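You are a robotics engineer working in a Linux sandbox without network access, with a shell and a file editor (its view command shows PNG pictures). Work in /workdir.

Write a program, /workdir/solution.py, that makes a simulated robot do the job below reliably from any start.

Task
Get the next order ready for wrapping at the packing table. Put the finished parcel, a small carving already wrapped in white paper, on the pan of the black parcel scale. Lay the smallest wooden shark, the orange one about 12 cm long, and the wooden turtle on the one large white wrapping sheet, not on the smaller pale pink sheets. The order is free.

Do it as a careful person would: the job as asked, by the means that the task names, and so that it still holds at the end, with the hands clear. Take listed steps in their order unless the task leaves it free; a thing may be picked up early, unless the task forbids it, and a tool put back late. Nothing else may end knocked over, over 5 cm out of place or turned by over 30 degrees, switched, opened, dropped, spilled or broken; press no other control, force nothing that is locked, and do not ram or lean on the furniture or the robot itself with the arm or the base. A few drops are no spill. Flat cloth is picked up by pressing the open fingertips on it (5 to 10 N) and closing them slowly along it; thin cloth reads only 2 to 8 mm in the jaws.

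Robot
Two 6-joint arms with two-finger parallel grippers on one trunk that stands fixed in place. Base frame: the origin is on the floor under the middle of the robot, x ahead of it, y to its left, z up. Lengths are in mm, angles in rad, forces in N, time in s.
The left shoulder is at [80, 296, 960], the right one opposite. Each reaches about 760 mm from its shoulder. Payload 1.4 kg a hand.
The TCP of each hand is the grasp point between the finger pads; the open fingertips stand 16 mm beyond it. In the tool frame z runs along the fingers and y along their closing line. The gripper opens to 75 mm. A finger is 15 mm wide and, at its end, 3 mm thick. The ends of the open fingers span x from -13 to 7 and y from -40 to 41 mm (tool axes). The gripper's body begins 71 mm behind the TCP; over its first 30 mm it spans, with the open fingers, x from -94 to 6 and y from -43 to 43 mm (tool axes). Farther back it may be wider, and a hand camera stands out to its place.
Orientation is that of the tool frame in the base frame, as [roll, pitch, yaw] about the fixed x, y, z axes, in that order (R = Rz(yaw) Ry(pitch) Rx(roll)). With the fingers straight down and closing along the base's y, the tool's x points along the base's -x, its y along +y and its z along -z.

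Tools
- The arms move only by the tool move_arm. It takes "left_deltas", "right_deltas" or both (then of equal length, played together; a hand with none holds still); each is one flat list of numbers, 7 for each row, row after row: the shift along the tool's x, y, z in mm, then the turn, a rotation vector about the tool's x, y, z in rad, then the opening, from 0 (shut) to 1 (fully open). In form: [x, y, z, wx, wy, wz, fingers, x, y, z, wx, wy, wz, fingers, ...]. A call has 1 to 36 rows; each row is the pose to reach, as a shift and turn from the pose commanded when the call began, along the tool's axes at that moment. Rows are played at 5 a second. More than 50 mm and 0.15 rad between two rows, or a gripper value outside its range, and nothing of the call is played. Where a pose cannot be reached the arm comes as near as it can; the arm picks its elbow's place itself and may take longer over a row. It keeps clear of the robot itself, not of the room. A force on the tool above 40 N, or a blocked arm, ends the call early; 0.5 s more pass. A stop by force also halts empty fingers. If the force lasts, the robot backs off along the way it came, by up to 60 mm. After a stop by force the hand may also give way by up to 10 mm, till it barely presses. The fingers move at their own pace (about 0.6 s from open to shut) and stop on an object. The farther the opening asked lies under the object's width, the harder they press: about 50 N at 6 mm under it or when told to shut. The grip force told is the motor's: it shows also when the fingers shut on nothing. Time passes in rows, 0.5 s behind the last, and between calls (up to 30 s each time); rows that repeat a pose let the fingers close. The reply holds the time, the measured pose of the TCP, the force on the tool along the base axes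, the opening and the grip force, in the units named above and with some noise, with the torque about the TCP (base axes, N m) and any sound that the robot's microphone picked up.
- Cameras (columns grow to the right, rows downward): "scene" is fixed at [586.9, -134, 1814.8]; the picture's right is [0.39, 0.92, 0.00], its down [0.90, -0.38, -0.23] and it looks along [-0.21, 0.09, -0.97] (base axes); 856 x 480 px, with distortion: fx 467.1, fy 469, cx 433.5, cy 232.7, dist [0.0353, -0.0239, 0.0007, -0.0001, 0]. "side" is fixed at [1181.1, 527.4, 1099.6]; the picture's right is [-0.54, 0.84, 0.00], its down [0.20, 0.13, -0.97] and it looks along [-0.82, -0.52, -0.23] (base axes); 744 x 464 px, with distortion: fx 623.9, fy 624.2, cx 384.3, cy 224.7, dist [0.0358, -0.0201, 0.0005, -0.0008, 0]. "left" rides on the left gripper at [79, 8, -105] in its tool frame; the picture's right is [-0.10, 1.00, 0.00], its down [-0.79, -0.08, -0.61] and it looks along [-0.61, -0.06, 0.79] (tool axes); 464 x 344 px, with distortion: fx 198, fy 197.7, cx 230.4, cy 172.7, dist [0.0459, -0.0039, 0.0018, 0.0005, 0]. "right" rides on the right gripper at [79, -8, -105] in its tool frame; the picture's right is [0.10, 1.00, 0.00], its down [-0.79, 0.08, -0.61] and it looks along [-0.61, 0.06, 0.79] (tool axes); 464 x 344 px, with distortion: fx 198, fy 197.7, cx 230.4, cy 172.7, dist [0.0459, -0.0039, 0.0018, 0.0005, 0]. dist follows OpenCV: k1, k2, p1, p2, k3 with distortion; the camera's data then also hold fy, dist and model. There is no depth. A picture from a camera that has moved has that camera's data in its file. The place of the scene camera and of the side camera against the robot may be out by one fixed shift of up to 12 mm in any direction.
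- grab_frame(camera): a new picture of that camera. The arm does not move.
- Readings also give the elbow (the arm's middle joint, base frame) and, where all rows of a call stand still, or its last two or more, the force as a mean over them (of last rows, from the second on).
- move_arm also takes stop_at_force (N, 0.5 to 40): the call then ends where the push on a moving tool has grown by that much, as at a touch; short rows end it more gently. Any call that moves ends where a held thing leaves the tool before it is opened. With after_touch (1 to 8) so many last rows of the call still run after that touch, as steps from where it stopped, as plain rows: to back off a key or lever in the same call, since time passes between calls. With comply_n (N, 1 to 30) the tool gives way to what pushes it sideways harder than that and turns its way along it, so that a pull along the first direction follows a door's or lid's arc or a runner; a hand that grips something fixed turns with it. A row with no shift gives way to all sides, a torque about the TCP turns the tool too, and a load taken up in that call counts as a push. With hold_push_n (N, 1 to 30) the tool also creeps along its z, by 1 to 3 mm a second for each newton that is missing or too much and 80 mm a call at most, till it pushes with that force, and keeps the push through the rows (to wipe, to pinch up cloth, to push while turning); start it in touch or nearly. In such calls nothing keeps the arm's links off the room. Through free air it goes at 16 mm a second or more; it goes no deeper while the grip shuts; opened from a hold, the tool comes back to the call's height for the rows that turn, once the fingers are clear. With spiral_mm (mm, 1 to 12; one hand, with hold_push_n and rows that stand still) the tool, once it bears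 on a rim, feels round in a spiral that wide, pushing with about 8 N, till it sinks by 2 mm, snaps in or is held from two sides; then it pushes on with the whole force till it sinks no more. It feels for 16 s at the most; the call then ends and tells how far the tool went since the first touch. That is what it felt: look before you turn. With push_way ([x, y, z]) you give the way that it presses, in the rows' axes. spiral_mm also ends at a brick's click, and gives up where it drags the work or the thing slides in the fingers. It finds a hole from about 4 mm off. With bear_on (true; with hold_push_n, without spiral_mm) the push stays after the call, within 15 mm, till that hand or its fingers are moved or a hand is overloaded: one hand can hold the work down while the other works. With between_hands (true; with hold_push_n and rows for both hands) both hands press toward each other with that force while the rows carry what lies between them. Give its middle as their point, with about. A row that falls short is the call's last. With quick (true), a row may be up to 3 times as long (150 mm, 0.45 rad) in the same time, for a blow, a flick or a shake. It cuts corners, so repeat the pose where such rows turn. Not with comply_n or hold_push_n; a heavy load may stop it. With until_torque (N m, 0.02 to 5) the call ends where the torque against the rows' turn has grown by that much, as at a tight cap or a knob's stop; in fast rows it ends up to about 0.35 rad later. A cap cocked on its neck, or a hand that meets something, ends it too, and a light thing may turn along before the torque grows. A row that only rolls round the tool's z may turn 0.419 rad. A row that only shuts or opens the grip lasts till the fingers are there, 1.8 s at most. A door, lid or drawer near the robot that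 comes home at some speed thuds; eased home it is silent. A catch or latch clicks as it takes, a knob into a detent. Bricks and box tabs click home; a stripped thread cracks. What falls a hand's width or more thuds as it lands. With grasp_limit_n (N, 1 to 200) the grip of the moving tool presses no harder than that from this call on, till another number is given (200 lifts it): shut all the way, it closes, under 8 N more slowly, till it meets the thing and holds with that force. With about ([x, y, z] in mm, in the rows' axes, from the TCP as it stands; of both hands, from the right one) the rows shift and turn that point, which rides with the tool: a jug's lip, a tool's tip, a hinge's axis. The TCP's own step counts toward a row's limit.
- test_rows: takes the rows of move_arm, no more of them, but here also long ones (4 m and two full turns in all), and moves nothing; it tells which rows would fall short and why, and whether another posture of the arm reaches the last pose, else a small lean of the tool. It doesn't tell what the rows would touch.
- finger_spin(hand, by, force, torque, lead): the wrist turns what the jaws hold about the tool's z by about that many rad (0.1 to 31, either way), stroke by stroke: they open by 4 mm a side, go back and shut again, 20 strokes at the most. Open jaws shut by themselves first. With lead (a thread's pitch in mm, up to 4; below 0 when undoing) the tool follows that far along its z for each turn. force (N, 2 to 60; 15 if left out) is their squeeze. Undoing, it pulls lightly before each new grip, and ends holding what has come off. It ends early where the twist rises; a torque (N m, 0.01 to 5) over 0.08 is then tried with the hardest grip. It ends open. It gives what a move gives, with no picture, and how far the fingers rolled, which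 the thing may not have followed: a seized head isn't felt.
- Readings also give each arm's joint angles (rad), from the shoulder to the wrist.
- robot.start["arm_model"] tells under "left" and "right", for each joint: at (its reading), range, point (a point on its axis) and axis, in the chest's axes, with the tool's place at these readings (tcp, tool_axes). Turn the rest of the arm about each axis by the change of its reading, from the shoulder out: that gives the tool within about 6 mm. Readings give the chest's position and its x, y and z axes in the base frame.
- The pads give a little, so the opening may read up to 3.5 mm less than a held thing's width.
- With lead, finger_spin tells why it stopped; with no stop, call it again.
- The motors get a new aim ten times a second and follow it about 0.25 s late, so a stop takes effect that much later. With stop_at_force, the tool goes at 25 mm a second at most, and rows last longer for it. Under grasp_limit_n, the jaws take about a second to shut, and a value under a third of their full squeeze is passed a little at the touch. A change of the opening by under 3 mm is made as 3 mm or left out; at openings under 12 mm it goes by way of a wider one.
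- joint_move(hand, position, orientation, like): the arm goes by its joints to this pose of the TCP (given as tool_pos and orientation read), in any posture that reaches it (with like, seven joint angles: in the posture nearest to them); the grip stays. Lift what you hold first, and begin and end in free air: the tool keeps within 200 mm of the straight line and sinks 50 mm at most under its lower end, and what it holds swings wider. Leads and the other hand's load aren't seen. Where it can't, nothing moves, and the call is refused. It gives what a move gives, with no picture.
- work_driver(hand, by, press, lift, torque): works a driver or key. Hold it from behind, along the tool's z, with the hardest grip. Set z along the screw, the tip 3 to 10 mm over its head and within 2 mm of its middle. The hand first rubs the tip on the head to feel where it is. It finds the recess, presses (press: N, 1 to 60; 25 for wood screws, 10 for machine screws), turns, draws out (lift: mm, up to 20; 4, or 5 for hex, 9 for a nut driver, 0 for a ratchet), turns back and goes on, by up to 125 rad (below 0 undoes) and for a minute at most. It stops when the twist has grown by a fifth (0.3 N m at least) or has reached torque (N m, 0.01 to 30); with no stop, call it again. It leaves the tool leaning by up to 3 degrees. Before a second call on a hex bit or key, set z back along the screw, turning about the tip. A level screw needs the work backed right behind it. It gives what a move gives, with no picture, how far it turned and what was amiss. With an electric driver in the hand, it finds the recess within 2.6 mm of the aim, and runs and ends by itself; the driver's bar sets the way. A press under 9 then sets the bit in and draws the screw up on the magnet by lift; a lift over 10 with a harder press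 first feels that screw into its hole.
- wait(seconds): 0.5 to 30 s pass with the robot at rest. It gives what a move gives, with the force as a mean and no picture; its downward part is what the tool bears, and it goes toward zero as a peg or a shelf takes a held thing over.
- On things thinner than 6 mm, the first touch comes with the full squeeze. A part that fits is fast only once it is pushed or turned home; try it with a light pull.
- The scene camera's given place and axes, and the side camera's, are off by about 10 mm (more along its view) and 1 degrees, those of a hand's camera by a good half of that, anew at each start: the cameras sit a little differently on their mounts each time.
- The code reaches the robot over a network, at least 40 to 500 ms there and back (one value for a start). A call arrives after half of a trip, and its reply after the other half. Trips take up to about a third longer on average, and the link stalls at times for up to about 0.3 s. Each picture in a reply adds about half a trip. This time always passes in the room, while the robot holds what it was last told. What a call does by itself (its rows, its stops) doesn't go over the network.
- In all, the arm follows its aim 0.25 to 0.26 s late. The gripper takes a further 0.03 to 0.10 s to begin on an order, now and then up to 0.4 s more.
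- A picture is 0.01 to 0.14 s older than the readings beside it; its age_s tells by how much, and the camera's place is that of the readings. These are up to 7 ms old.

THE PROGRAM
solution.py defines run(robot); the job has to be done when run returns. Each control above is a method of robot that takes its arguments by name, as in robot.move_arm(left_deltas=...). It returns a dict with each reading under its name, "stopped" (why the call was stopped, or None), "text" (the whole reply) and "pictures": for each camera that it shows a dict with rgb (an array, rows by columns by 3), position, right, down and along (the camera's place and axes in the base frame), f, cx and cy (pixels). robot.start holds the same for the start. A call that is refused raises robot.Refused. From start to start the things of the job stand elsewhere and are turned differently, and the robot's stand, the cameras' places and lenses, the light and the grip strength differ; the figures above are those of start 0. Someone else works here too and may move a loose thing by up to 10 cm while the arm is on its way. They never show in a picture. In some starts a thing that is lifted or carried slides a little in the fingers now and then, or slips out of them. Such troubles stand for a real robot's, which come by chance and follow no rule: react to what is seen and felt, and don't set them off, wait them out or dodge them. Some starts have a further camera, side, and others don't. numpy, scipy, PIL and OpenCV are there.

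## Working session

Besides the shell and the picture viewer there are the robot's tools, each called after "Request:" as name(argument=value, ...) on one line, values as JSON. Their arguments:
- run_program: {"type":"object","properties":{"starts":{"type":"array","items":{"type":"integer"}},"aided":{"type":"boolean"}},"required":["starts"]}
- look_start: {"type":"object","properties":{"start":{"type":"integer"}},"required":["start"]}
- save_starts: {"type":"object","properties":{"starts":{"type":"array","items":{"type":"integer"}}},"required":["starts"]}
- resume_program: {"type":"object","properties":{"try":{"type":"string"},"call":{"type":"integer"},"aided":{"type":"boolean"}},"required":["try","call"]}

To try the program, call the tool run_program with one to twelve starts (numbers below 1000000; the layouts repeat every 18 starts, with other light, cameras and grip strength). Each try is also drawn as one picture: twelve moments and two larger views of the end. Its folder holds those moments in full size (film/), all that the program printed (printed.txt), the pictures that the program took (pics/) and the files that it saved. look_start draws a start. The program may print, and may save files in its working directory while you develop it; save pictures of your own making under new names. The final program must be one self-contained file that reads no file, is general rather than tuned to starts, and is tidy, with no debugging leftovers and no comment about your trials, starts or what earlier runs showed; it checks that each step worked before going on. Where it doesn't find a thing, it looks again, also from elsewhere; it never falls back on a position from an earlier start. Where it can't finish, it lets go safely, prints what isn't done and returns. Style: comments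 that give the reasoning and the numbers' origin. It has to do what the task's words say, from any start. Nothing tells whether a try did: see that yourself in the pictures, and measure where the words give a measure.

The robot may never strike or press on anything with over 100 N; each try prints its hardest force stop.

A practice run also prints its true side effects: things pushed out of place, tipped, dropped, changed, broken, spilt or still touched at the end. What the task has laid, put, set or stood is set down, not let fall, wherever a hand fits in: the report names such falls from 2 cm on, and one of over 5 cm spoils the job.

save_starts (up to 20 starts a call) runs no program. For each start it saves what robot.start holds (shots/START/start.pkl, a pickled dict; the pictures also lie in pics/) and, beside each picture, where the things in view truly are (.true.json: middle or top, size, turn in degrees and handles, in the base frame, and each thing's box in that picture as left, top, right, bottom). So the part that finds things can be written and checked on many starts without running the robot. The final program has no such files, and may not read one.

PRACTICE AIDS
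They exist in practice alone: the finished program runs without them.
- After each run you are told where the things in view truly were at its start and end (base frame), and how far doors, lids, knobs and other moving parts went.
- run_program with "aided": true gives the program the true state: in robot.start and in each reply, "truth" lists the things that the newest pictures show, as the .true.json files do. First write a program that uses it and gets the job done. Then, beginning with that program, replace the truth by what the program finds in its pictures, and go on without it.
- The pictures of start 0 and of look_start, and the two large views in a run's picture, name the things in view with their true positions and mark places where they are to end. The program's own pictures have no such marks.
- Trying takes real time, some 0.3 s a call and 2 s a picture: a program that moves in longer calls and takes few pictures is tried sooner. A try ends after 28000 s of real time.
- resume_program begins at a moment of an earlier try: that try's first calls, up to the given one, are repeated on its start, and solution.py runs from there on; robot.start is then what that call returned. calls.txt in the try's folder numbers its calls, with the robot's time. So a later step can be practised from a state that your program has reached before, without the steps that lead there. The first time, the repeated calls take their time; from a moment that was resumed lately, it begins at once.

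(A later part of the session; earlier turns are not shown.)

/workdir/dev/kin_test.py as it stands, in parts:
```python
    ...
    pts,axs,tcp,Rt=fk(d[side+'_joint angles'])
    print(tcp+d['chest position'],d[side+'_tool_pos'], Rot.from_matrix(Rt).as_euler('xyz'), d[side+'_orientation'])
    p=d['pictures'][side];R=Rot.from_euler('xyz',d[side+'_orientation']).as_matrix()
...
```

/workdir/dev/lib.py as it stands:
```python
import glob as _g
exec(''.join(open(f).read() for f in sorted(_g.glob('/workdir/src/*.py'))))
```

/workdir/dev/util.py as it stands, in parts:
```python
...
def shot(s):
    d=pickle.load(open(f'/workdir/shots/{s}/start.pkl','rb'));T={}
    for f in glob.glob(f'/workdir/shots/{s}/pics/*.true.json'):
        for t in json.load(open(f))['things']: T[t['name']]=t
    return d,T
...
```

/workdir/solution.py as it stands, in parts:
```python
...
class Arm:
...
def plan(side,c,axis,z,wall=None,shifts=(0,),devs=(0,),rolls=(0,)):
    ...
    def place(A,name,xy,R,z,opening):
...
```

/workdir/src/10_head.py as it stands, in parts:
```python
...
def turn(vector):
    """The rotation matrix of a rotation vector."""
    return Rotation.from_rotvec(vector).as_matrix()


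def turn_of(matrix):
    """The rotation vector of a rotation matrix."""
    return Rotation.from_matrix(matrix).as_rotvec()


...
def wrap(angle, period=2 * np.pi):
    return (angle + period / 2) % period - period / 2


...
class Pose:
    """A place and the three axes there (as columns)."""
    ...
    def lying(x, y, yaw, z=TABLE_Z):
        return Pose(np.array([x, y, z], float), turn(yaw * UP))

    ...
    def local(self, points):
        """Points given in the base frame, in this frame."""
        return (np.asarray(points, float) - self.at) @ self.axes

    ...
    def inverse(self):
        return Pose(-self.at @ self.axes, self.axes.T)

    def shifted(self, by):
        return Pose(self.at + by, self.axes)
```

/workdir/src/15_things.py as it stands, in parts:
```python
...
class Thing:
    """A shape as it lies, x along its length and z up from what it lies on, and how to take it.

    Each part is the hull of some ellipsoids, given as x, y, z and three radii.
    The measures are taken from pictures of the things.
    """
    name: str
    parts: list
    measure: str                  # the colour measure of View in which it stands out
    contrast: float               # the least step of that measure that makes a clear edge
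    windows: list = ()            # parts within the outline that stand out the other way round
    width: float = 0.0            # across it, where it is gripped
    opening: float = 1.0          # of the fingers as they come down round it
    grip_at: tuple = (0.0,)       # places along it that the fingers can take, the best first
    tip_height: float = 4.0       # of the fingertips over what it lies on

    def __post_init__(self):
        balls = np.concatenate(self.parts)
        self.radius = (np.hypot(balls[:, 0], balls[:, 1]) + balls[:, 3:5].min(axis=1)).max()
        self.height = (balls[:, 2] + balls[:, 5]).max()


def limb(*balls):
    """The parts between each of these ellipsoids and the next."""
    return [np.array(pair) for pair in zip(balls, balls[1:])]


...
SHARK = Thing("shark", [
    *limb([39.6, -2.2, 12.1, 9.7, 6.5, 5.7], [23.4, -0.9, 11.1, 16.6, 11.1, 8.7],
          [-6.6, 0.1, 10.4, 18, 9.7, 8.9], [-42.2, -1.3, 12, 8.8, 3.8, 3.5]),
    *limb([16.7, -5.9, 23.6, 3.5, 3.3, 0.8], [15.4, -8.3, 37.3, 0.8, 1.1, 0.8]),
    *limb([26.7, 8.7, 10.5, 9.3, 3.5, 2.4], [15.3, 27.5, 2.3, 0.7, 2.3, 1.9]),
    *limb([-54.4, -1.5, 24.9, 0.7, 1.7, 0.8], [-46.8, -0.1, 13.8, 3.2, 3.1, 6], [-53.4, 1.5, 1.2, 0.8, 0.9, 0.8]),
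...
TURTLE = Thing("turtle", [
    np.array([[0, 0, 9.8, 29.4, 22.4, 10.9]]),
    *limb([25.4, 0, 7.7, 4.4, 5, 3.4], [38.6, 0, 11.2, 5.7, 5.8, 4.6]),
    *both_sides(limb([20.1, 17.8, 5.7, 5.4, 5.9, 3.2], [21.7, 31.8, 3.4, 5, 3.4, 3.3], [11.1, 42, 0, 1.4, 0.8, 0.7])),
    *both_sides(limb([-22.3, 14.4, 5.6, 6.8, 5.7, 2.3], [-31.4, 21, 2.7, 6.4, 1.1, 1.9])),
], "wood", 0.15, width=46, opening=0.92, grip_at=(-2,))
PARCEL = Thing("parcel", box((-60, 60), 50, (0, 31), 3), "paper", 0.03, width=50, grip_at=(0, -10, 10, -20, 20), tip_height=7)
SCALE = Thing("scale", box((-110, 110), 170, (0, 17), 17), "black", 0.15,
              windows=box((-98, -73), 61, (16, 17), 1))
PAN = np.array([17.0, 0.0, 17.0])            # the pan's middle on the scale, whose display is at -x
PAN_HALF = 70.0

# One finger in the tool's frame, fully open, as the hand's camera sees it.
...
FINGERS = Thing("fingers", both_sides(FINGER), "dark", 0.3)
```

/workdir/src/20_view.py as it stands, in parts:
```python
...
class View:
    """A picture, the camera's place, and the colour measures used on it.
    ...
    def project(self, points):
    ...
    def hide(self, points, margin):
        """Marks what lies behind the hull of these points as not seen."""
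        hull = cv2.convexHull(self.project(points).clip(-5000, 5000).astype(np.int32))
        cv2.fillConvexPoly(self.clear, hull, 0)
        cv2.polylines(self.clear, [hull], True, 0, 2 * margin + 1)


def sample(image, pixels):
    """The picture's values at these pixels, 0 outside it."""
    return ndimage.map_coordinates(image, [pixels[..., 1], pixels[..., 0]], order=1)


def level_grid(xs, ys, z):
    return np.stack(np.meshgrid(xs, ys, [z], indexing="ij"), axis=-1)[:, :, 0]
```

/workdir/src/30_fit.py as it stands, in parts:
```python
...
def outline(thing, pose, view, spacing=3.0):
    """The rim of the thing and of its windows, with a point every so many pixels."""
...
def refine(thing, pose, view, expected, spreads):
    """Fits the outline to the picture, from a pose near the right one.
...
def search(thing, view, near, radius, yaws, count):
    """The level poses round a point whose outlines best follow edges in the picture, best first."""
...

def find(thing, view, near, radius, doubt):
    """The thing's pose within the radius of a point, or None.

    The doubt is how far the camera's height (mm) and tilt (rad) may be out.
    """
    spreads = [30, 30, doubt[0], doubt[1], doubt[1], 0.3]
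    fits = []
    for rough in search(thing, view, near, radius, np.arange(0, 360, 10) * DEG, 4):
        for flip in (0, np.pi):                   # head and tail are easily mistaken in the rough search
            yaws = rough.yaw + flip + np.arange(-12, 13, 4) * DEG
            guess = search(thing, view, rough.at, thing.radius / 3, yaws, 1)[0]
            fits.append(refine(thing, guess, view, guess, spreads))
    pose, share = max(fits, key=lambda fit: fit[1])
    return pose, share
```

View /workdir/dev/a.png

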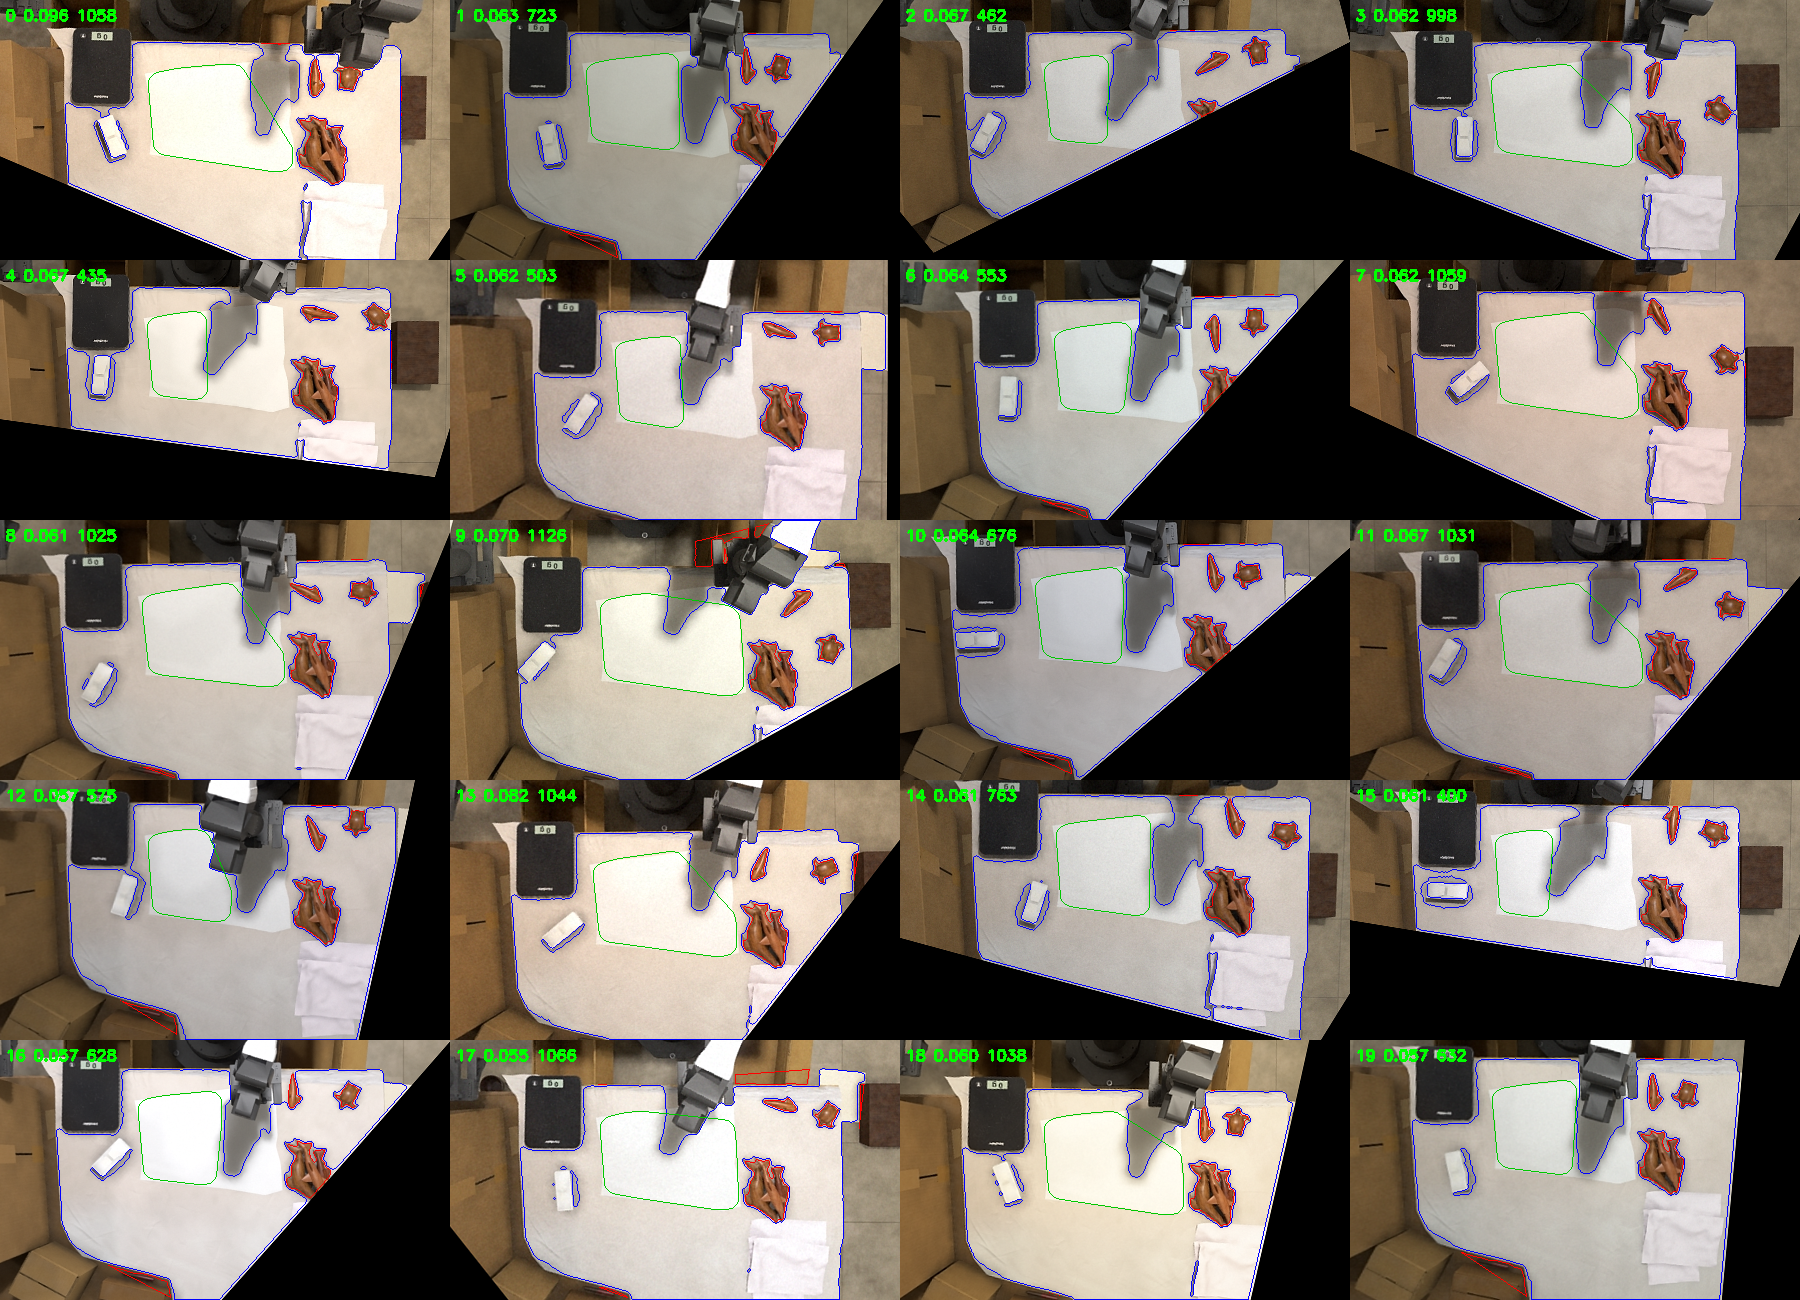

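```bash
cd /workdir; python - <<'E'
s=open('src/30_fit.py').read()
i=s.index('def find(')
s=s[:i]+'''def find(thing, view, near, radius, doubt, yaw=None):
    """The thing's pose within the radius of a point on what it lies on, or None.

    The doubt is how far the camera's height (mm) and tilt (rad) may be out.
    Without a yaw the thing may lie any way round.
    """
    spreads = [30, 30, doubt[0], doubt[1], doubt[1], 0.3]
    if yaw is None:
        # Head and tail are easily mistaken in the rough search, so both ways are tried.
        guesses = [(rough.at, thing.radius / 3, rough.yaw + flip) for flip in (0, np.pi)
                   for rough in search(thing, view, near, radius, np.arange(0, 360, 10) * DEG, 5)]
    else:
        guesses = [(near, radius, yaw)]
    best, best_share = None, thing.least_share
    for at, within, middle in guesses:
        guess = search(thing, view, at, within, middle + np.arange(-12, 13, 4) * DEG, 1)[0]
        pose, share = refine(thing, guess, view, guess, spreads)
        if share > best_share:
            best, best_share = pose, share
    return best
'''
s="\n\n# ---------------------------------------------------------------- fitting outlines\n\n"+s.lstrip("\n")
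open('src/30_fit.py','w').write(s)
s=open('src/15_things.py').read()
s=s.replace("""    windows: list = () ""","""    least_share: float = 0.7      # of its outline that must lie on edges for it to count as seen
    windows: list = () """)
s=s.replace("""        self.height = (balls[:, 2] + balls[:, 5]).max()
""","""        self.height = (balls[:, 2] + balls[:, 5]).max()
        # Its footprint: the point that stands out farthest in each of 16 directions.
        angles = np.linspace(0, 2 * np.pi, 16, endpoint=False)
        ways = np.c_[np.cos(angles), np.sin(angles), 0 * angles]
        points = (balls[:, None, :3] * [1, 1, 0] + balls[:, None, 3:] * ways).reshape(-1, 3)
        self.footprint = points[(points @ ways.T).argmax(axis=0)]
""")
s=s.replace('"black", 0.15,\n','"black", 0.15, least_share=0.55,\n')
open('src/15_things.py','w').write(s)
E
cat > src/40_table.py <<'E'


# ---------------------------------------------------------------- the table

CELL = 3.0                                                  # about a pixel of the scene camera
XS, YS = np.arange(220, 1000, CELL), np.arange(-600, 750, CELL)      # a little more than the arms reach
MIDDLE = np.array([560.0, 75.0, TABLE_Z])
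SCENE_DOUBT = (10, 0.02)          # the scene camera is out by about 10 mm and 1 degree
HAND_DOUBT = (8, 0.05)            # a hand by some mm and 2 to 6 degrees
HEAP_HEIGHT = 65.0                # of the big carvings that are not in the order
CARTON_HEIGHT = 275.0             # the big carton stands along the cloth's right edge,
CARTON_GAP = 38.0                 # this far from it


def largest_patch(mask, least_width):
    """The largest piece of the mask, without what is narrower than so many mm."""
    disc = cv2.getStructuringElement(cv2.MORPH_ELLIPSE, (int(least_width / CELL) | 1,) * 2)
    labels, _ = ndimage.label(cv2.morphologyEx(mask.astype(np.uint8), cv2.MORPH_OPEN, disc))
    return labels == 1 + np.bincount(labels.ravel(), minlength=2)[1:].argmax()


def hull_of(cells):
    """The mask of the convex hull of these cells (row, column)."""
    mask = np.zeros((len(XS), len(YS)), np.uint8)
    if len(cells):
        cv2.fillConvexPoly(mask, cv2.convexHull(np.rint(cells[:, ::-1]).astype(np.int32)), 1)
    return mask > 0


def depth_in(mask):
    """For each cell, how far inside the mask it lies (mm); below 0 outside."""
    if not mask.any():
        return np.full(mask.shape, -1000.0)
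    return CELL * (ndimage.distance_transform_edt(mask) - ndimage.distance_transform_edt(~mask))


class Table:
    """A plan of the table from one picture: the cloth, the sheet, the things and what is in the way.

    The plan is drawn where the camera puts things; `shift` leads from there to
    where the hands find them.
    """

    def __init__(self, view, shift, doubt):
        self.shift = np.zeros(3)
        pixels = view.project(level_grid(XS, YS, TABLE_Z))
        seen = sample(view.clear, pixels) > 0.99
        light, red = sample(view.light, pixels), cv2.GaussianBlur(sample(view.red, pixels), (0, 0), 1.5)
        # The floor, the cartons and the scale are all darker than the cloth by over a quarter.
        pale = seen & (light > np.percentile(light[seen], 80) - 0.3)
        cloth_red = np.median(red[pale])
        cloth = largest_patch(pale & (red < cloth_red + 0.1), 20)
        self.top = depth_in(hull_of(np.argwhere(cloth)))
        self.sheet = self.white_sheet(cloth, 0.2 * light - red)
        self.poses = {}
        self.find_things(view, doubt)
        # Seen aslant, the top of the heap lies beside its foot, so both heights are drawn.
        high_red = sample(view.red, view.project(level_grid(XS, YS, TABLE_Z + HEAP_HEIGHT / 2)))
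        heap = (np.maximum(red, high_red) > cloth_red + 0.2) & (self.top > 15)
        self.obstacles = {thing: self.obstacle(thing, pose) for thing, pose in self.poses.items()}
        for depth, _ in self.obstacles.values():
            heap &= depth < -25
        self.obstacles["heap"] = depth_in(ndimage.binary_opening(heap)), TABLE_Z + HEAP_HEIGHT
        self.obstacles["carton"] = depth_in(self.carton(cloth)), TABLE_Z + CARTON_HEIGHT
        self.shift = shift

    @staticmethod
    def white_sheet(cloth, whiteness):
        """The depth inside the largest white patch, or None.  The pink sheets are redder and smaller."""
        if not cloth.any():
            return None
        whiteness = cv2.GaussianBlur(whiteness, (0, 0), 2)
        # The sheet covers between a sixth and a half of the cloth in view.
        white = cloth & (whiteness > np.percentile(whiteness[cloth], [45, 92]).mean())
        sheet = hull_of(np.argwhere(largest_patch(ndimage.binary_fill_holes(white), 70)))
        return depth_in(sheet) if 250 ** 2 < sheet.sum() * CELL ** 2 < 420 ** 2 else None      # it is 280 x 430

    @staticmethod
    def carton(cloth):
        rows = cloth.any(axis=1)
        if not rows.any():
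            return cloth
        right_edge = np.percentile(YS[cloth[rows].argmax(axis=1)], 20)
        near_edge = np.percentile(XS[cloth[:, cloth.any(axis=0)].argmax(axis=0)], 30)
        return (XS[:, None] > near_edge + 30) & (YS < right_edge - CARTON_GAP)

    def find_things(self, view, doubt):
        """Looks on the table alone: beyond it lie other carvings, dark boxes and the white arms."""
        room = np.zeros(view.clear.shape, np.uint8)
        edge = view.project(level_grid(XS, YS, TABLE_Z)[self.top > -60])
        if len(edge):
            cv2.fillConvexPoly(room, cv2.convexHull(edge.clip(-5000, 5000).astype(np.int32)), 1)
        scale = find(SCALE, view, MIDDLE, 620, doubt)
        if scale is not None:
            self.poses[SCALE] = Pose.lying(*scale.at[:2], scale.yaw)
            cv2.fillConvexPoly(room, cv2.convexHull(view.project(scale.place(SCALE.footprint)).astype(np.int32)), 1)
        view.clear *= room
        for thing in ORDER:
            pose = find(thing, view, MIDDLE, 620, doubt)
            if pose is not None and self.floor_at(pose.at) > TABLE_Z:
                pose = find(thing, view, np.r_[pose.at[:2], self.floor_at(pose.at)], 25, doubt, pose.yaw)
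            if pose is not None:
                self.poses[thing] = Pose.lying(*pose.at[:2], pose.yaw, self.floor_at(pose.at))

    def cells(self, points):
        return ((points - self.shift)[..., :2] - [XS[0], YS[0]]) / CELL

    def read(self, plan, points):
        """A map's values under these points."""
        cells = self.cells(points)
        return ndimage.map_coordinates(plan, [cells[..., 0], cells[..., 1]], order=1, mode="nearest")

    def obstacle(self, thing, pose):
        return depth_in(hull_of(self.cells(pose.place(thing.footprint)))), pose.at[2] + thing.height

    def where(self, thing):
        return self.poses[thing].shifted(self.shift)

    def enter(self, thing, pose):
        """Notes where a hand has seen a thing."""
        self.poses[thing] = pose.shifted(-self.shift)
        self.obstacles[thing] = self.obstacle(thing, pose)

    def floor_at(self, point):
        """The height on which a thing lies there."""
        on_scale = SCALE in self.poses and (np.abs(self.where(SCALE).local(point)[:2]) < SCALE.footprint.max(axis=0)[:2]).all()
        return TABLE_Z + SCALE.height * on_scale

    def gaps(self, points, radii, but):
        """The least gap between each set of balls and all that stands on the table, but for one thing."""
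        gaps = [np.maximum(-self.read(depth, points), points[..., 2] - top) - radii
                for key, (depth, top) in self.obstacles.items() if key is not but]
        return np.min(gaps, axis=(0, -1))

    def in_place(self, thing):
        if thing not in self.poses:
            return False
        pose = self.where(thing)
        if thing is PARCEL:       # the pan is 140 mm square and the parcel 120 long
            return SCALE in self.poses and np.linalg.norm(self.where(SCALE).local(pose.at)[:2] - PAN[:2]) < 22
        return self.sheet is not None and self.read(self.sheet, pose.place(thing.footprint)).min() > 0
E
python - <<'E'
s=open('/workdir/src/15_things.py').read()
s=s.replace("PAN_HALF = 70.0\n","ORDER = (PARCEL, SHARK, TURTLE)\n")
open('/workdir/src/15_things.py','w').write(s)
E
cat > src/50_arm.py <<'E'


# ---------------------------------------------------------------- the arms
#
# A stance of a hand is x, y, z of the TCP, then yaw, lean and roll.  With all
# three at 0 the fingers point down and close along y, the camera behind them.
# Lean tips the fingers forward about their closing line, which adds reach.

DOWN = np.diag([-1.0, 1.0, -1.0])
# Out of the scene camera's way, and with the gripper's body above the carton.
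PARKED = {"left": np.array([170, 535, 1000, 65 * DEG, 0, 0]), "right": np.array([255, -410, 1000, -20 * DEG, 0, 0])}
# The hand as balls (x, y, z, radius in the tool's frame): finger bases and rail, camera, wrist.
HAND = np.array([*[[x, y, z, 4] for x, z in product((-90, -42, 2), (-59, -81)) for y in (-70, 70)],
                 [79, 0, -105, 26], [-44, 0, -166, 42]], float)


class Setback(Exception):
    """A step has not worked; the hand lets go, and the table is looked at anew."""


def axes_of(stances):
    angles = stances[..., 3:] * [1, -1, 1]
    return Rotation.from_euler("ZYX", angles.reshape(-1, 3)).as_matrix().reshape(*angles.shape, 3) @ DOWN


def pose_of(stance):
    return Pose(stance[:3], axes_of(stance))


def carried(stances, points):
    """Where points of the tool's frame are in each of these stances."""
    return stances[..., None, :3] + points @ np.swapaxes(axes_of(stances), -1, -2)


def raised(stances, height):
    return stances + [0, 0, height, 0, 0, 0]


def drawn_back(stances, height):
    """Back along the fingers till so much higher: what lay between them stays in the camera's view."""
    along = axes_of(stances)[..., 2]
    return stances + np.concatenate([along * height / along[..., 2:], 0 * along], axis=-1)


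class Arm:
    """One arm.  Its joints are soft, so every move is reckoned from where it was last read."""

    def __init__(self, robot, side):
        self.robot, self.side = robot, side
        self.shoulder = np.array(robot.start["chest position"], float) + [60, 300 if side == "left" else -300, 0]
        self.opening = 1.0
        self.held = None
        self.slant = np.eye(3)              # how the readings are tilted against the true hand
        self.eye, self.eye_share = None, 0.55      # the camera in the tool's frame, and how well that is known
        self.note(robot.start)

    def note(self, reply):
        axes = Rotation.from_euler("xyz", reply[f"{self.side}_orientation"]).as_matrix()
        self.reading = Pose(np.array(reply[f"{self.side}_tool_pos"], float), axes)
        self.width = reply[f"{self.side}_grip_width"]

    @property
    def pose(self):
        return Pose(self.reading.at, self.slant.T @ self.reading.axes)

    @property
    def stance(self):
        angles = Rotation.from_matrix(self.pose.axes @ DOWN).as_euler("ZYX") * [1, -1, 1]
        return self.unwound(np.r_[self.reading.at, angles])

    def unwound(self, stances):
        """The same stances, their yaw within half a turn of the way the arm points."""
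        out = stances[..., :2] - self.shoulder[:2]
        bearing = np.arctan2(out[..., 1], out[..., 0])
        stances = stances.astype(float)
        stances[..., 3] = bearing + wrap(stances[..., 3] - bearing)
        return stances

    def slack(self, stances):
        """How far each stance is from the nearest limit of the arm (mm; a rad counts 200).

        Lengths and ranges are those of robot.start["arm_model"].
        """
        axes = axes_of(stances)
        wrist = stances[..., :3] - axes @ [44, 0, 166.3] - self.shoulder
        radius = np.hypot(wrist[..., 0], wrist[..., 1])
        outward = wrist * [1, 1, 0] / radius[..., None]
        fingers = axes[..., 2]
        pitch = np.arctan2(-fingers[..., 2], (fingers * outward).sum(axis=-1))
        sideways = np.arcsin((fingers * np.cross(UP, outward)).sum(axis=-1).clip(-1, 1))
        under = -np.sin(pitch)[..., None] * outward - np.cos(pitch)[..., None] * UP
        spin = np.arctan2((under * axes[..., 1]).sum(axis=-1), (under * axes[..., 0]).sum(axis=-1))
        ahead, above = radius - 20 - 74 * np.cos(pitch), wrist[..., 2] + 74 * np.sin(pitch)
        span, upper, fore = np.hypot(ahead, above), 264.0, 252.3
        droop = np.arccos(((span ** 2 + fore ** 2 - upper ** 2) / (2 * span * fore)).clip(-1, 1))
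        nod = pitch + np.arctan2(above, ahead) - droop - 0.24
        # Nearer than 180 mm to the shoulder's axis the camera would meet the arm's foot.
        near = np.hypot(*np.moveaxis(stances[..., :2] - self.shoulder[:2], -1, 0)) - 180
        return np.min([upper + fore - span, near, 200 * (1.536 - np.abs(nod)),
                       200 * (1.5 - np.abs(sideways)), 200 * (2.059 - np.abs(spin))], axis=0)

    def play(self, poses, **options):
        """Moves through these poses of the readings, one a row."""
        steps = [self.reading.inverse() @ pose for pose in poses]
        rows = [float(number) for step in steps for number in (*step.at, *turn_of(step.axes), self.opening)]
        try:
            reply = self.robot.move_arm(**{f"{self.side}_deltas": rows}, **options)
        except self.robot.Refused as refusal:
            raise Setback(f"a move was refused: {refusal}") from refusal
        self.note(reply)
        if self.held and (self.width < 0.5 * self.held.width or "left the tool" in (reply["stopped"] or "")):
            self.held = None
            raise Setback("it slipped out of the fingers")
        if reply["stopped"]:
            raise Setback(reply["stopped"])

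    def move(self, goal, pace=35, leg=400):
        """Goes straight to a stance, at `pace` mm a row, taking a new reading every `leg` mm."""
        start, goal = self.stance, self.unwound(goal)
        rows = int(max(np.linalg.norm((goal - start)[:3]) / pace, np.abs(goal - start)[3:].sum() / 0.12)) + 1
        done = 0
        for part in np.array_split(np.arange(rows), -(-rows // min(20, int(leg / pace)))):
            done += len(part)
            stances = np.linspace(self.stance, start + (goal - start) * done / rows, len(part) + 1)[1:]
            poses = [Pose(stance[:3], self.slant @ axes_of(stance)) for stance in stances]
            self.play(poses + poses[-1:])

    def settle(self, goal, within, pace=15):
        """Goes to a stance and makes up for what friction leaves short."""
        for _ in range(3):
            self.move(goal, pace)
            if np.linalg.norm(goal[:3] - self.reading.at) < within:
                return

    def set_fingers(self, opening, rows=3, **options):
        self.opening = opening
        self.play([self.reading] * rows, **options)

    def touch_down(self):
        """Sinks in small steps till the readings fall behind by 5 mm, which is a push of about 4 N."""
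        behind = 0.0
        for _ in range(30):
            before = self.reading.at[2]
            self.play([self.reading.shifted(-3 * UP)] * 2)
            sunk = before - self.reading.at[2]
            behind = 0.0 if sunk > 2 else behind + 3 - sunk
            if behind > 5:
                return
        raise Setback("nothing was felt under the hand")

    def look(self):
        """A picture of the hand's camera, the hand itself marked as hiding the room."""
        view = View(self.robot.grab_frame(camera=self.side)["pictures"][self.side])
        view.clear[2 * len(view.clear) // 3:] = 0              # the gripper's body fills the lowest third
        if self.opening == 1 and self.width > 73:
            self.find_fingers(view)
        view.camera = self.pose @ (self.eye or self.reading.inverse() @ view.camera)
        for part in FINGERS.parts:
            shut = np.sign(part[0, 1]) * (75 - self.width) / 2
            view.hide(self.pose.place(part[:, :3] - [0, shut, 0]), 3)
        return view

    def find_fingers(self, view):
        """The camera sits some mm off its given place; the open fingers in its picture tell how."""
        points, normals = outline(FINGERS, self.reading, view, 5)
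        seen = sample(view.clear, view.project(self.reading.place(points)) + [0, 15]) > 0.99
        shifts = np.array(list(product(np.arange(-16, 17, 2.0), repeat=3)))
        pixels = view.project(self.reading.place(points[seen] + shifts[:, None]))
        steps = sample(view.dark, pixels - 2 * normals[seen]) - sample(view.dark, pixels + 2 * normals[seen])
        guess = self.reading @ Pose(shifts[np.tanh(steps / FINGERS.contrast).mean(axis=1).argmax()], np.eye(3))
        tool, share = refine(FINGERS, guess, view, self.reading, [5, 5, 5, 0.008, 0.008, 0.008])
        if share > self.eye_share:
            self.eye, self.eye_share = tool.inverse() @ view.camera, share

    def sight(self, thing, expected, radius):
        """Where the hand's camera shows a thing near the expected pose, or None.

        Things lie level, so a tilt that is seen is the hand's, and is noted as that.
        """
        view = self.look()
        seen = find(thing, view, expected.at, min(radius, 40), HAND_DOUBT, expected.yaw)
        if seen is None and radius > 40:
            seen = find(thing, view, expected.at, radius, HAND_DOUBT)
        if seen is None:
            return None
        tilt = turn(np.cross(UP, seen.axes[:, 2]))
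        self.slant = self.slant @ tilt
        level = Pose(self.reading.at + (seen.at - self.reading.at) @ tilt, tilt.T @ seen.axes)
        return Pose(level.at, turn(level.yaw * UP))
E
cat > src/60_plan.py <<'E'


# ---------------------------------------------------------------- planning
#
# Each choice is the cheapest of many candidates.  A cost of 1 is a small
# drawback; what cannot be done costs IMPOSSIBLE.

IMPOSSIBLE = 1e4
HOVER = 95.0                      # over the grip: high enough to clear the heap and see 10 cm all round
CARRY = 30.0                      # things are carried low, so that a slip does no harm


def short_of(values, wanted, least):
    """The cost of having less room than wanted: 9 at the least that will do."""
    return (3 * np.maximum(wanted - values, 0) / (wanted - least)) ** 2 + IMPOSSIBLE * (values < least)


def fingertips(opening):
    half = 37.5 * opening + 2
    return np.array([[x, side * y, z, 3] for x, y, z in ((-5, half, 14), (5, half, 14), (-20, half + 6, -11), (4, half + 6, -11))
                     for side in (1, -1)], float)


def hardship(arm, table, stances, balls, but=None):
    """The cost of stances near the arm's limits, or that bring the hand or these balls near something."""
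    cost = short_of(arm.slack(stances), 35, 6)
    if table is not None:
        balls = np.r_[HAND, balls]
        points = carried(stances, balls[:, :3])
        cost += short_of(table.gaps(points, balls[:, 3], but), 30, -6)
        cost += short_of((points[..., 2] - balls[:, 3])[..., :len(HAND)].min(axis=-1) - TABLE_Z, 35, 10)
    return cost


def grip_stances(thing, along, twist, lean, roll):
    """Stances in the thing's frame: the fingers' axis through its waist, the lower tip just off the table."""
    z = thing.tip_height + 16 * np.cos(lean) + 6.5 * np.abs(np.sin(lean)) + 37.5 * thing.opening * np.abs(np.sin(roll))
    stances = np.stack(np.broadcast_arrays(along, 0, 12, twist, lean, roll), axis=-1).astype(float)
    return drawn_back(stances, (z - 12)[..., None])


def on_thing(grips, at, yaw):
    """Stances given in the frame of a thing that lies there, in the base frame."""
    x, y, cos, sin = grips[..., 0], grips[..., 1], np.cos(yaw), np.sin(yaw)
    return np.stack(np.broadcast_arrays(
        at[..., 0] + x * cos - y * sin, at[..., 1] + x * sin + y * cos, at[..., 2] + grips[..., 2],
        yaw + grips[..., 3], grips[..., 4], grips[..., 5]), axis=-1)


def resting_places(table, thing):
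    """Places and yaws where the thing would be as the task wants it, with a cost for each."""
    yaws = np.arange(0, 360, 15) * DEG
    if thing is PARCEL:
        scale = table.where(SCALE)
        # Square to the pan it leaves the most room all round.
        return np.tile(scale.place(PAN), (len(yaws), 1)), scale.yaw + yaws, np.sin(2 * yaws) ** 2
    spots = level_grid(XS, YS, TABLE_Z)[::5, ::5][table.sheet[::5, ::5] > thing.radius] + table.shift
    at, yaws = np.repeat(spots, len(yaws), axis=0), np.tile(yaws, len(spots))
    corners = on_thing(np.c_[thing.footprint, 0 * thing.footprint], at[:, None], yaws[:, None])[..., :3]
    cost = short_of(table.read(table.sheet, corners).min(axis=1), 60, 12)
    cost += short_of(table.gaps(corners, 0, thing), 50, 10)
    for other in (SHARK, TURTLE):
        if other is not thing and other in table.poses and not table.in_place(other):
            away = np.linalg.norm(at - table.where(other).at, axis=1)
            cost += (away.max() - away) / 40                   # leave the near side to the one still to come
    keep = cost < IMPOSSIBLE
    return at[keep], yaws[keep], cost[keep]


def choose_place(arm, table, thing, grip, places):
    """The cost and the stance of the best set-down from this grip."""
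    at, yaws, cost = places
    # A thing gripped with some roll settles square between the jaws or rocks level on release.
    stances = arm.unwound(on_thing(grip * [1, 1, 1, 1, 1, 0], at, yaws))
    near = arm.slack(stances) > 0
    if not near.any():
        return IMPOSSIBLE, None
    stances, tips = stances[near], fingertips(thing.opening)
    # The scale is what the parcel is set on, not something to keep off.
    but = SCALE if thing is PARCEL else thing
    cost = cost[near] + hardship(arm, table, stances, tips, but) + hardship(arm, table, raised(stances, CARRY), tips, but) / 3
    return cost.min(), stances[cost.argmin()]


def choose_grip(arm, table, thing):
    """The cost of the best way to take the thing and set it down, and the grip in the thing's frame."""
    pose = table.where(thing)
    along, flip, twist, lean, roll = np.array(list(product(
        thing.grip_at, (0, 180), (0, -7, 7, -14, 14), range(-15, 46, 5), (0, -5, 5, -10, 10, -16, 16, -24, 24)))).T
    grips = grip_stances(thing, along, (flip + twist) * DEG, lean * DEG, roll * DEG)
    stances = arm.unwound(on_thing(grips, pose.at, pose.yaw))
    tips = fingertips(thing.opening)
    cost = ((along - thing.grip_at[0]) / 12) ** 2 + (twist / 5) ** 2 + (lean / 22) ** 2 + (roll / 4) ** 2
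    cost += np.abs(stances[:, 3] - arm.stance[3]) / 2          # no needless turn
    under = SCALE if pose.at[2] > TABLE_Z + SCALE.height / 2 else None
    cost += hardship(arm, table, stances, tips, (thing, under))
    for lifted in (raised(stances, CARRY), drawn_back(stances, HOVER)):
        cost += hardship(arm, table, lifted, tips, (thing, under)) / 3
    places = resting_places(table, thing)
    best_cost, best, tried = IMPOSSIBLE / 3, None, set()
    for number in np.argsort(cost):
        if cost[number] >= best_cost:
            break
        if lean[number] not in tried:                          # where it can be set down depends on the lean
            tried.add(lean[number])
            total = cost[number] + choose_place(arm, table, thing, grips[number], places)[0]
            if total < best_cost:
                best_cost, best = total, grips[number]
    return best_cost, best


def choose_way(arm, table, start, goal, balls, but=(), over_table=False):
    """The cost and the corner of the best way of two straight legs."""
    start, goal = arm.unwound(start), arm.unwound(goal)
    steps = np.arange(-200, 201, 25)
    dx, dy, turned, high = np.array(list(product(steps, steps, (0.5, 0, 1), {0, abs(goal[2] - start[2]) / 2}))).T
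    corners = np.c_[(start + goal)[:3] / 2 + np.c_[dx, dy, high], start[3:] + turned[:, None] * (goal - start)[3:]]
    ways = np.concatenate([np.linspace(start, corners, 10)[1:], np.linspace(corners, goal, 10)[1:-1]])
    length = np.linalg.norm((corners - start)[:, :3], axis=1) + np.linalg.norm((goal - corners)[:, :3], axis=1)
    cost = np.minimum(hardship(arm, table, ways, balls, but), 100)
    if over_table:                # what slips must not land on the floor
        cost += np.minimum(short_of(table.read(table.top, ways), 70, 0), 100)
    cost = (1 + cost.mean(axis=0)) * (length + 50) / 100 + np.abs(turned - 0.5) / 5 + np.hypot(dx, dy) / 1000
    return cost.min(), corners[cost.argmin()]
E
sed -i 's/if key is not but\]/if key not in but]/; s/"""The least gap between each set of balls and all that stands on the table, but for one thing."""/"""The least gap between each set of balls and all that stands on the table, but for some things."""/' src/40_table.py
sed -i 's/balls, but=None):/balls, but):/; s/table.gaps(corners, 0, thing)/table.gaps(corners, 0, [thing])/; s/but = SCALE if thing is PARCEL else thing/but = (thing, SCALE) if thing is PARCEL else (thing,)/' src/60_plan.py
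cat > src/70_job.py <<'E'


# ---------------------------------------------------------------- the job

SQUEEZE = 22                      # N: ample for some 100 g, and gentle on paper and fins
TRIES = 5                         # for each thing
LOOKOUTS = (("left", 400, 480), ("left", 420, 280), ("left", 400, 90), ("right", 400, -90), ("right", 440, -250))


class Job:
    def __init__(self, robot):
        self.robot = robot
        self.arms = {side: Arm(robot, side) for side in PARKED}
        self.table = None
        self.anchored = False     # whether the scene camera's error has been measured

    def travel(self, arm, goal):
        """Takes an empty hand to a stance in free air."""
        if np.linalg.norm((goal - arm.stance)[:3]) > 40:
            arm.move(choose_way(arm, self.table, arm.stance, goal, fingertips(1))[1])
        arm.move(goal)

    def park(self):
        for side, arm in self.arms.items():
            arm.slant = np.eye(3)
            if np.linalg.norm((PARKED[side] - arm.stance)[:3]) > 25:
                self.travel(arm, PARKED[side])

    def survey(self):
        """Draws the table anew, and sends the hands to look for what the scene camera doesn't show."""
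        self.park()
        view = View(self.robot.grab_frame(camera="scene")["pictures"]["scene"])
        self.table = table = Table(view, self.table.shift if self.table else np.zeros(3), SCENE_DOUBT)
        for side, x, y in LOOKOUTS:
            missing = [thing for thing in (SCALE, *ORDER) if thing not in table.poses]
            if not missing and table.sheet is not None:
                break
            self.travel(self.arms[side], np.array([x, y, TABLE_Z + 220, 0, 5 * DEG, 0]))
            view = self.arms[side].look()
            view.camera = view.camera.shifted(-table.shift)
            closer = Table(view, table.shift, HAND_DOUBT)
            for thing in missing:
                if thing in closer.poses:
                    table.enter(thing, closer.where(thing))
            if table.sheet is None:
                table.sheet = closer.sheet
        self.park()

    def check_scale(self):
        """Finds the scale with the hand's camera.  That also tells the scene camera's error."""
        if SCALE not in self.table.poses:
            raise Setback("the scale is not to be seen")
        arm, expected = self.arms["right"], self.table.where(SCALE)
        self.travel(arm, np.r_[expected.at + [15, 20, 215], 0, 0, 0])      # the whole scale in view, the hand above the carton
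        seen = arm.sight(SCALE, expected, 110)
        if seen is None:
            raise Setback("the hand's camera doesn't show the scale")
        self.table.shift = self.table.shift + (seen.at - expected.at) * [1, 1, 0]
        self.anchored = True

    def aim(self, thing):
        """Brings the better placed hand over the thing, and returns that arm and its grip."""
        table = self.table
        plans = [(*choose_grip(arm, table, thing), arm) for arm in self.arms.values()]
        _, grip, arm = min(plans, key=lambda plan: plan[0])
        for number in range(4):
            if grip is None:
                raise Setback("no grip can be reached")
            expected = table.where(thing)
            self.travel(arm, drawn_back(on_thing(grip, expected.at, expected.yaw), HOVER))
            seen = arm.sight(thing, expected, 140)
            if seen is None:
                raise Setback("the hand's camera doesn't show it")
            off, turned = (seen.at - expected.at) * [1, 1, 0], abs(wrap(seen.yaw - expected.yaw))
            if number == 0 and thing is not PARCEL and np.linalg.norm(off) < 30:
                table.shift = table.shift + off    # far from the scale, the camera's error is a little different
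            table.enter(thing, seen)
            if np.linalg.norm(off) < 12 and turned < 6 * DEG:
                return arm, grip
            grip = choose_grip(arm, table, thing)[1]
        raise Setback("it doesn't lie still")

    def take(self, arm, thing, grip):
        """Comes down round the thing, looking again on the way, and shuts the fingers."""
        pose = self.table.where(thing)
        arm.opening = thing.opening
        for height in (thing.height + 8, 0):
            goal = on_thing(grip, pose.at, pose.yaw)
            if height:
                arm.settle(drawn_back(goal, height), 5)
            else:
                arm.move(drawn_back(goal, 8), pace=10)
                if arm.reading.at[2] > goal[2] + 18:
                    raise Setback("the fingers came down on something")
                arm.settle(goal, 2.5)
            seen = arm.sight(thing, pose, 20)
            if seen is None or np.linalg.norm(seen.at - pose.at) > 15:
                raise Setback("it is no longer where it was")
            pose = seen
        miss = pose.local(arm.reading.at) - grip[:3]
        print('miss', thing.name, miss.round(1))
        if np.abs(miss).max() > 9:
            raise Setback("the fingers are not round it")
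        arm.set_fingers(0, rows=6, grasp_limit_n=SQUEEZE)
        if abs(arm.width - thing.width) > 9:
            raise Setback(f"the grip is {arm.width:.0f} mm wide, not about {thing.width:.0f}")
        arm.held = thing
        self.table.enter(thing, pose)
        return grip + [miss[0], 0, miss[2], 0, 0, 0]           # the jaws centre it, but only sideways

    def carry(self, arm, thing, grip):
        """Takes the held thing to its place, low over the table and round what stands there."""
        table = self.table
        _, goal = choose_place(arm, table, thing, grip, resting_places(table, thing))
        if goal is None:
            raise Setback("its place cannot be reached")
        start = arm.stance
        balls = np.r_[fingertips(thing.width / 75), np.c_[pose_of(grip).local(thing.footprint), np.zeros(16)]]
        ways = []
        for height, cost in ((CARRY, 0), (CARRY + HEAP_HEIGHT, 25)):       # over the top only where there is no way round
            z = max(start[2] + height, goal[2] + 22)
            above, over = raised(start, z - start[2]), raised(goal, z - goal[2])
            way_cost, corner = choose_way(arm, table, above, over, balls, [thing], over_table=True)
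            ways.append((cost + way_cost, above, corner, over))
        _, above, corner, over = min(ways, key=lambda way: way[0])
        arm.settle(above, 8, pace=10)
        for stance in (corner, over):
            arm.move(stance, pace=18, leg=75)
        arm.settle(raised(goal, 10), 4, pace=10)

    def let_go(self, arm):
        """Sets down what the hand holds, and draws it back clear of the table."""
        if arm.held:
            thing = arm.held
            arm.touch_down()
            arm.held = None
            arm.set_fingers(thing.opening)
        elif arm.opening == 0 and arm.width > 8:               # a grip that has gone amiss
            arm.set_fingers(min(1.0, (arm.width + 25) / 75))
        height = TABLE_Z + HOVER + 20 - arm.reading.at[2]
        if height > 10:
            arm.settle(drawn_back(arm.stance, height), 20)
        if arm.opening < 1:
            arm.set_fingers(1.0, rows=1)

    def put_in_place(self, thing):
        if thing is PARCEL or not self.anchored and SCALE in self.table.poses:
            self.check_scale()
        if thing not in self.table.poses:
            raise Setback("it is not to be seen")
        if thing is not PARCEL and self.table.sheet is None:
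            raise Setback("the white sheet is not to be seen")
        arm, grip = self.aim(thing)
        self.carry(arm, thing, self.take(arm, thing, grip))
        self.let_go(arm)

    def recover(self):
        """Empties both hands and lifts them, whatever has gone wrong."""
        for arm in self.arms.values():
            for _ in range(3):
                try:
                    self.let_go(arm)
                    break
                except Setback as setback:
                    print(f"{arm.side} hand: {setback}")


def run(robot):
    job = Job(robot)
    tries = dict.fromkeys(ORDER, 0)
    waiting = list(ORDER)
    for _ in range(TRIES * len(ORDER) + 1):
        thing = None
        try:
            job.survey()
            waiting = [thing for thing in ORDER if not job.table.in_place(thing)]
            thing = min(waiting, key=tries.get, default=None)
            if thing is None or tries[thing] == TRIES:
                break
            tries[thing] += 1
            job.put_in_place(thing)
        except Setback as setback:
            print(f"{thing.name if thing else 'looking round'}: {setback}")
            job.recover()
    if waiting:
        print("Not done:", ", ".join(f"the {thing.name} is not in its place" for thing in waiting))
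    else:
        print("Done: the parcel is on the scale, the shark and the turtle are on the white sheet.")
E
cat > dev/devwrap.py <<'E'


# ---- development log
import pickle as _pk, time as _time, sys as _sys
class _Log:
    def __init__(s,robot):
        s.r=robot; s.start=robot.start; s.Refused=robot.Refused; s.L=[('start',{},robot.start)]; s.N=[]
    def __getattr__(s,n):
        f=getattr(s.r,n)
        def g(*a,**k):
            fr=_sys._getframe(1);st=[]
            while fr and fr.f_code.co_name!='_run':
                if fr.f_code.co_name not in('w','run'): st.append(fr.f_code.co_name)
                fr=fr.f_back
            r=f(*a,**k); r['stack']='<'.join(st[:4]); s.L.append((n,k,r)); return r
        return g
_LOG=[None]
def _plain(x):
    if isinstance(x,Pose): return ('pose',x.at.copy(),x.axes.copy())
    if isinstance(x,Thing): return x.name
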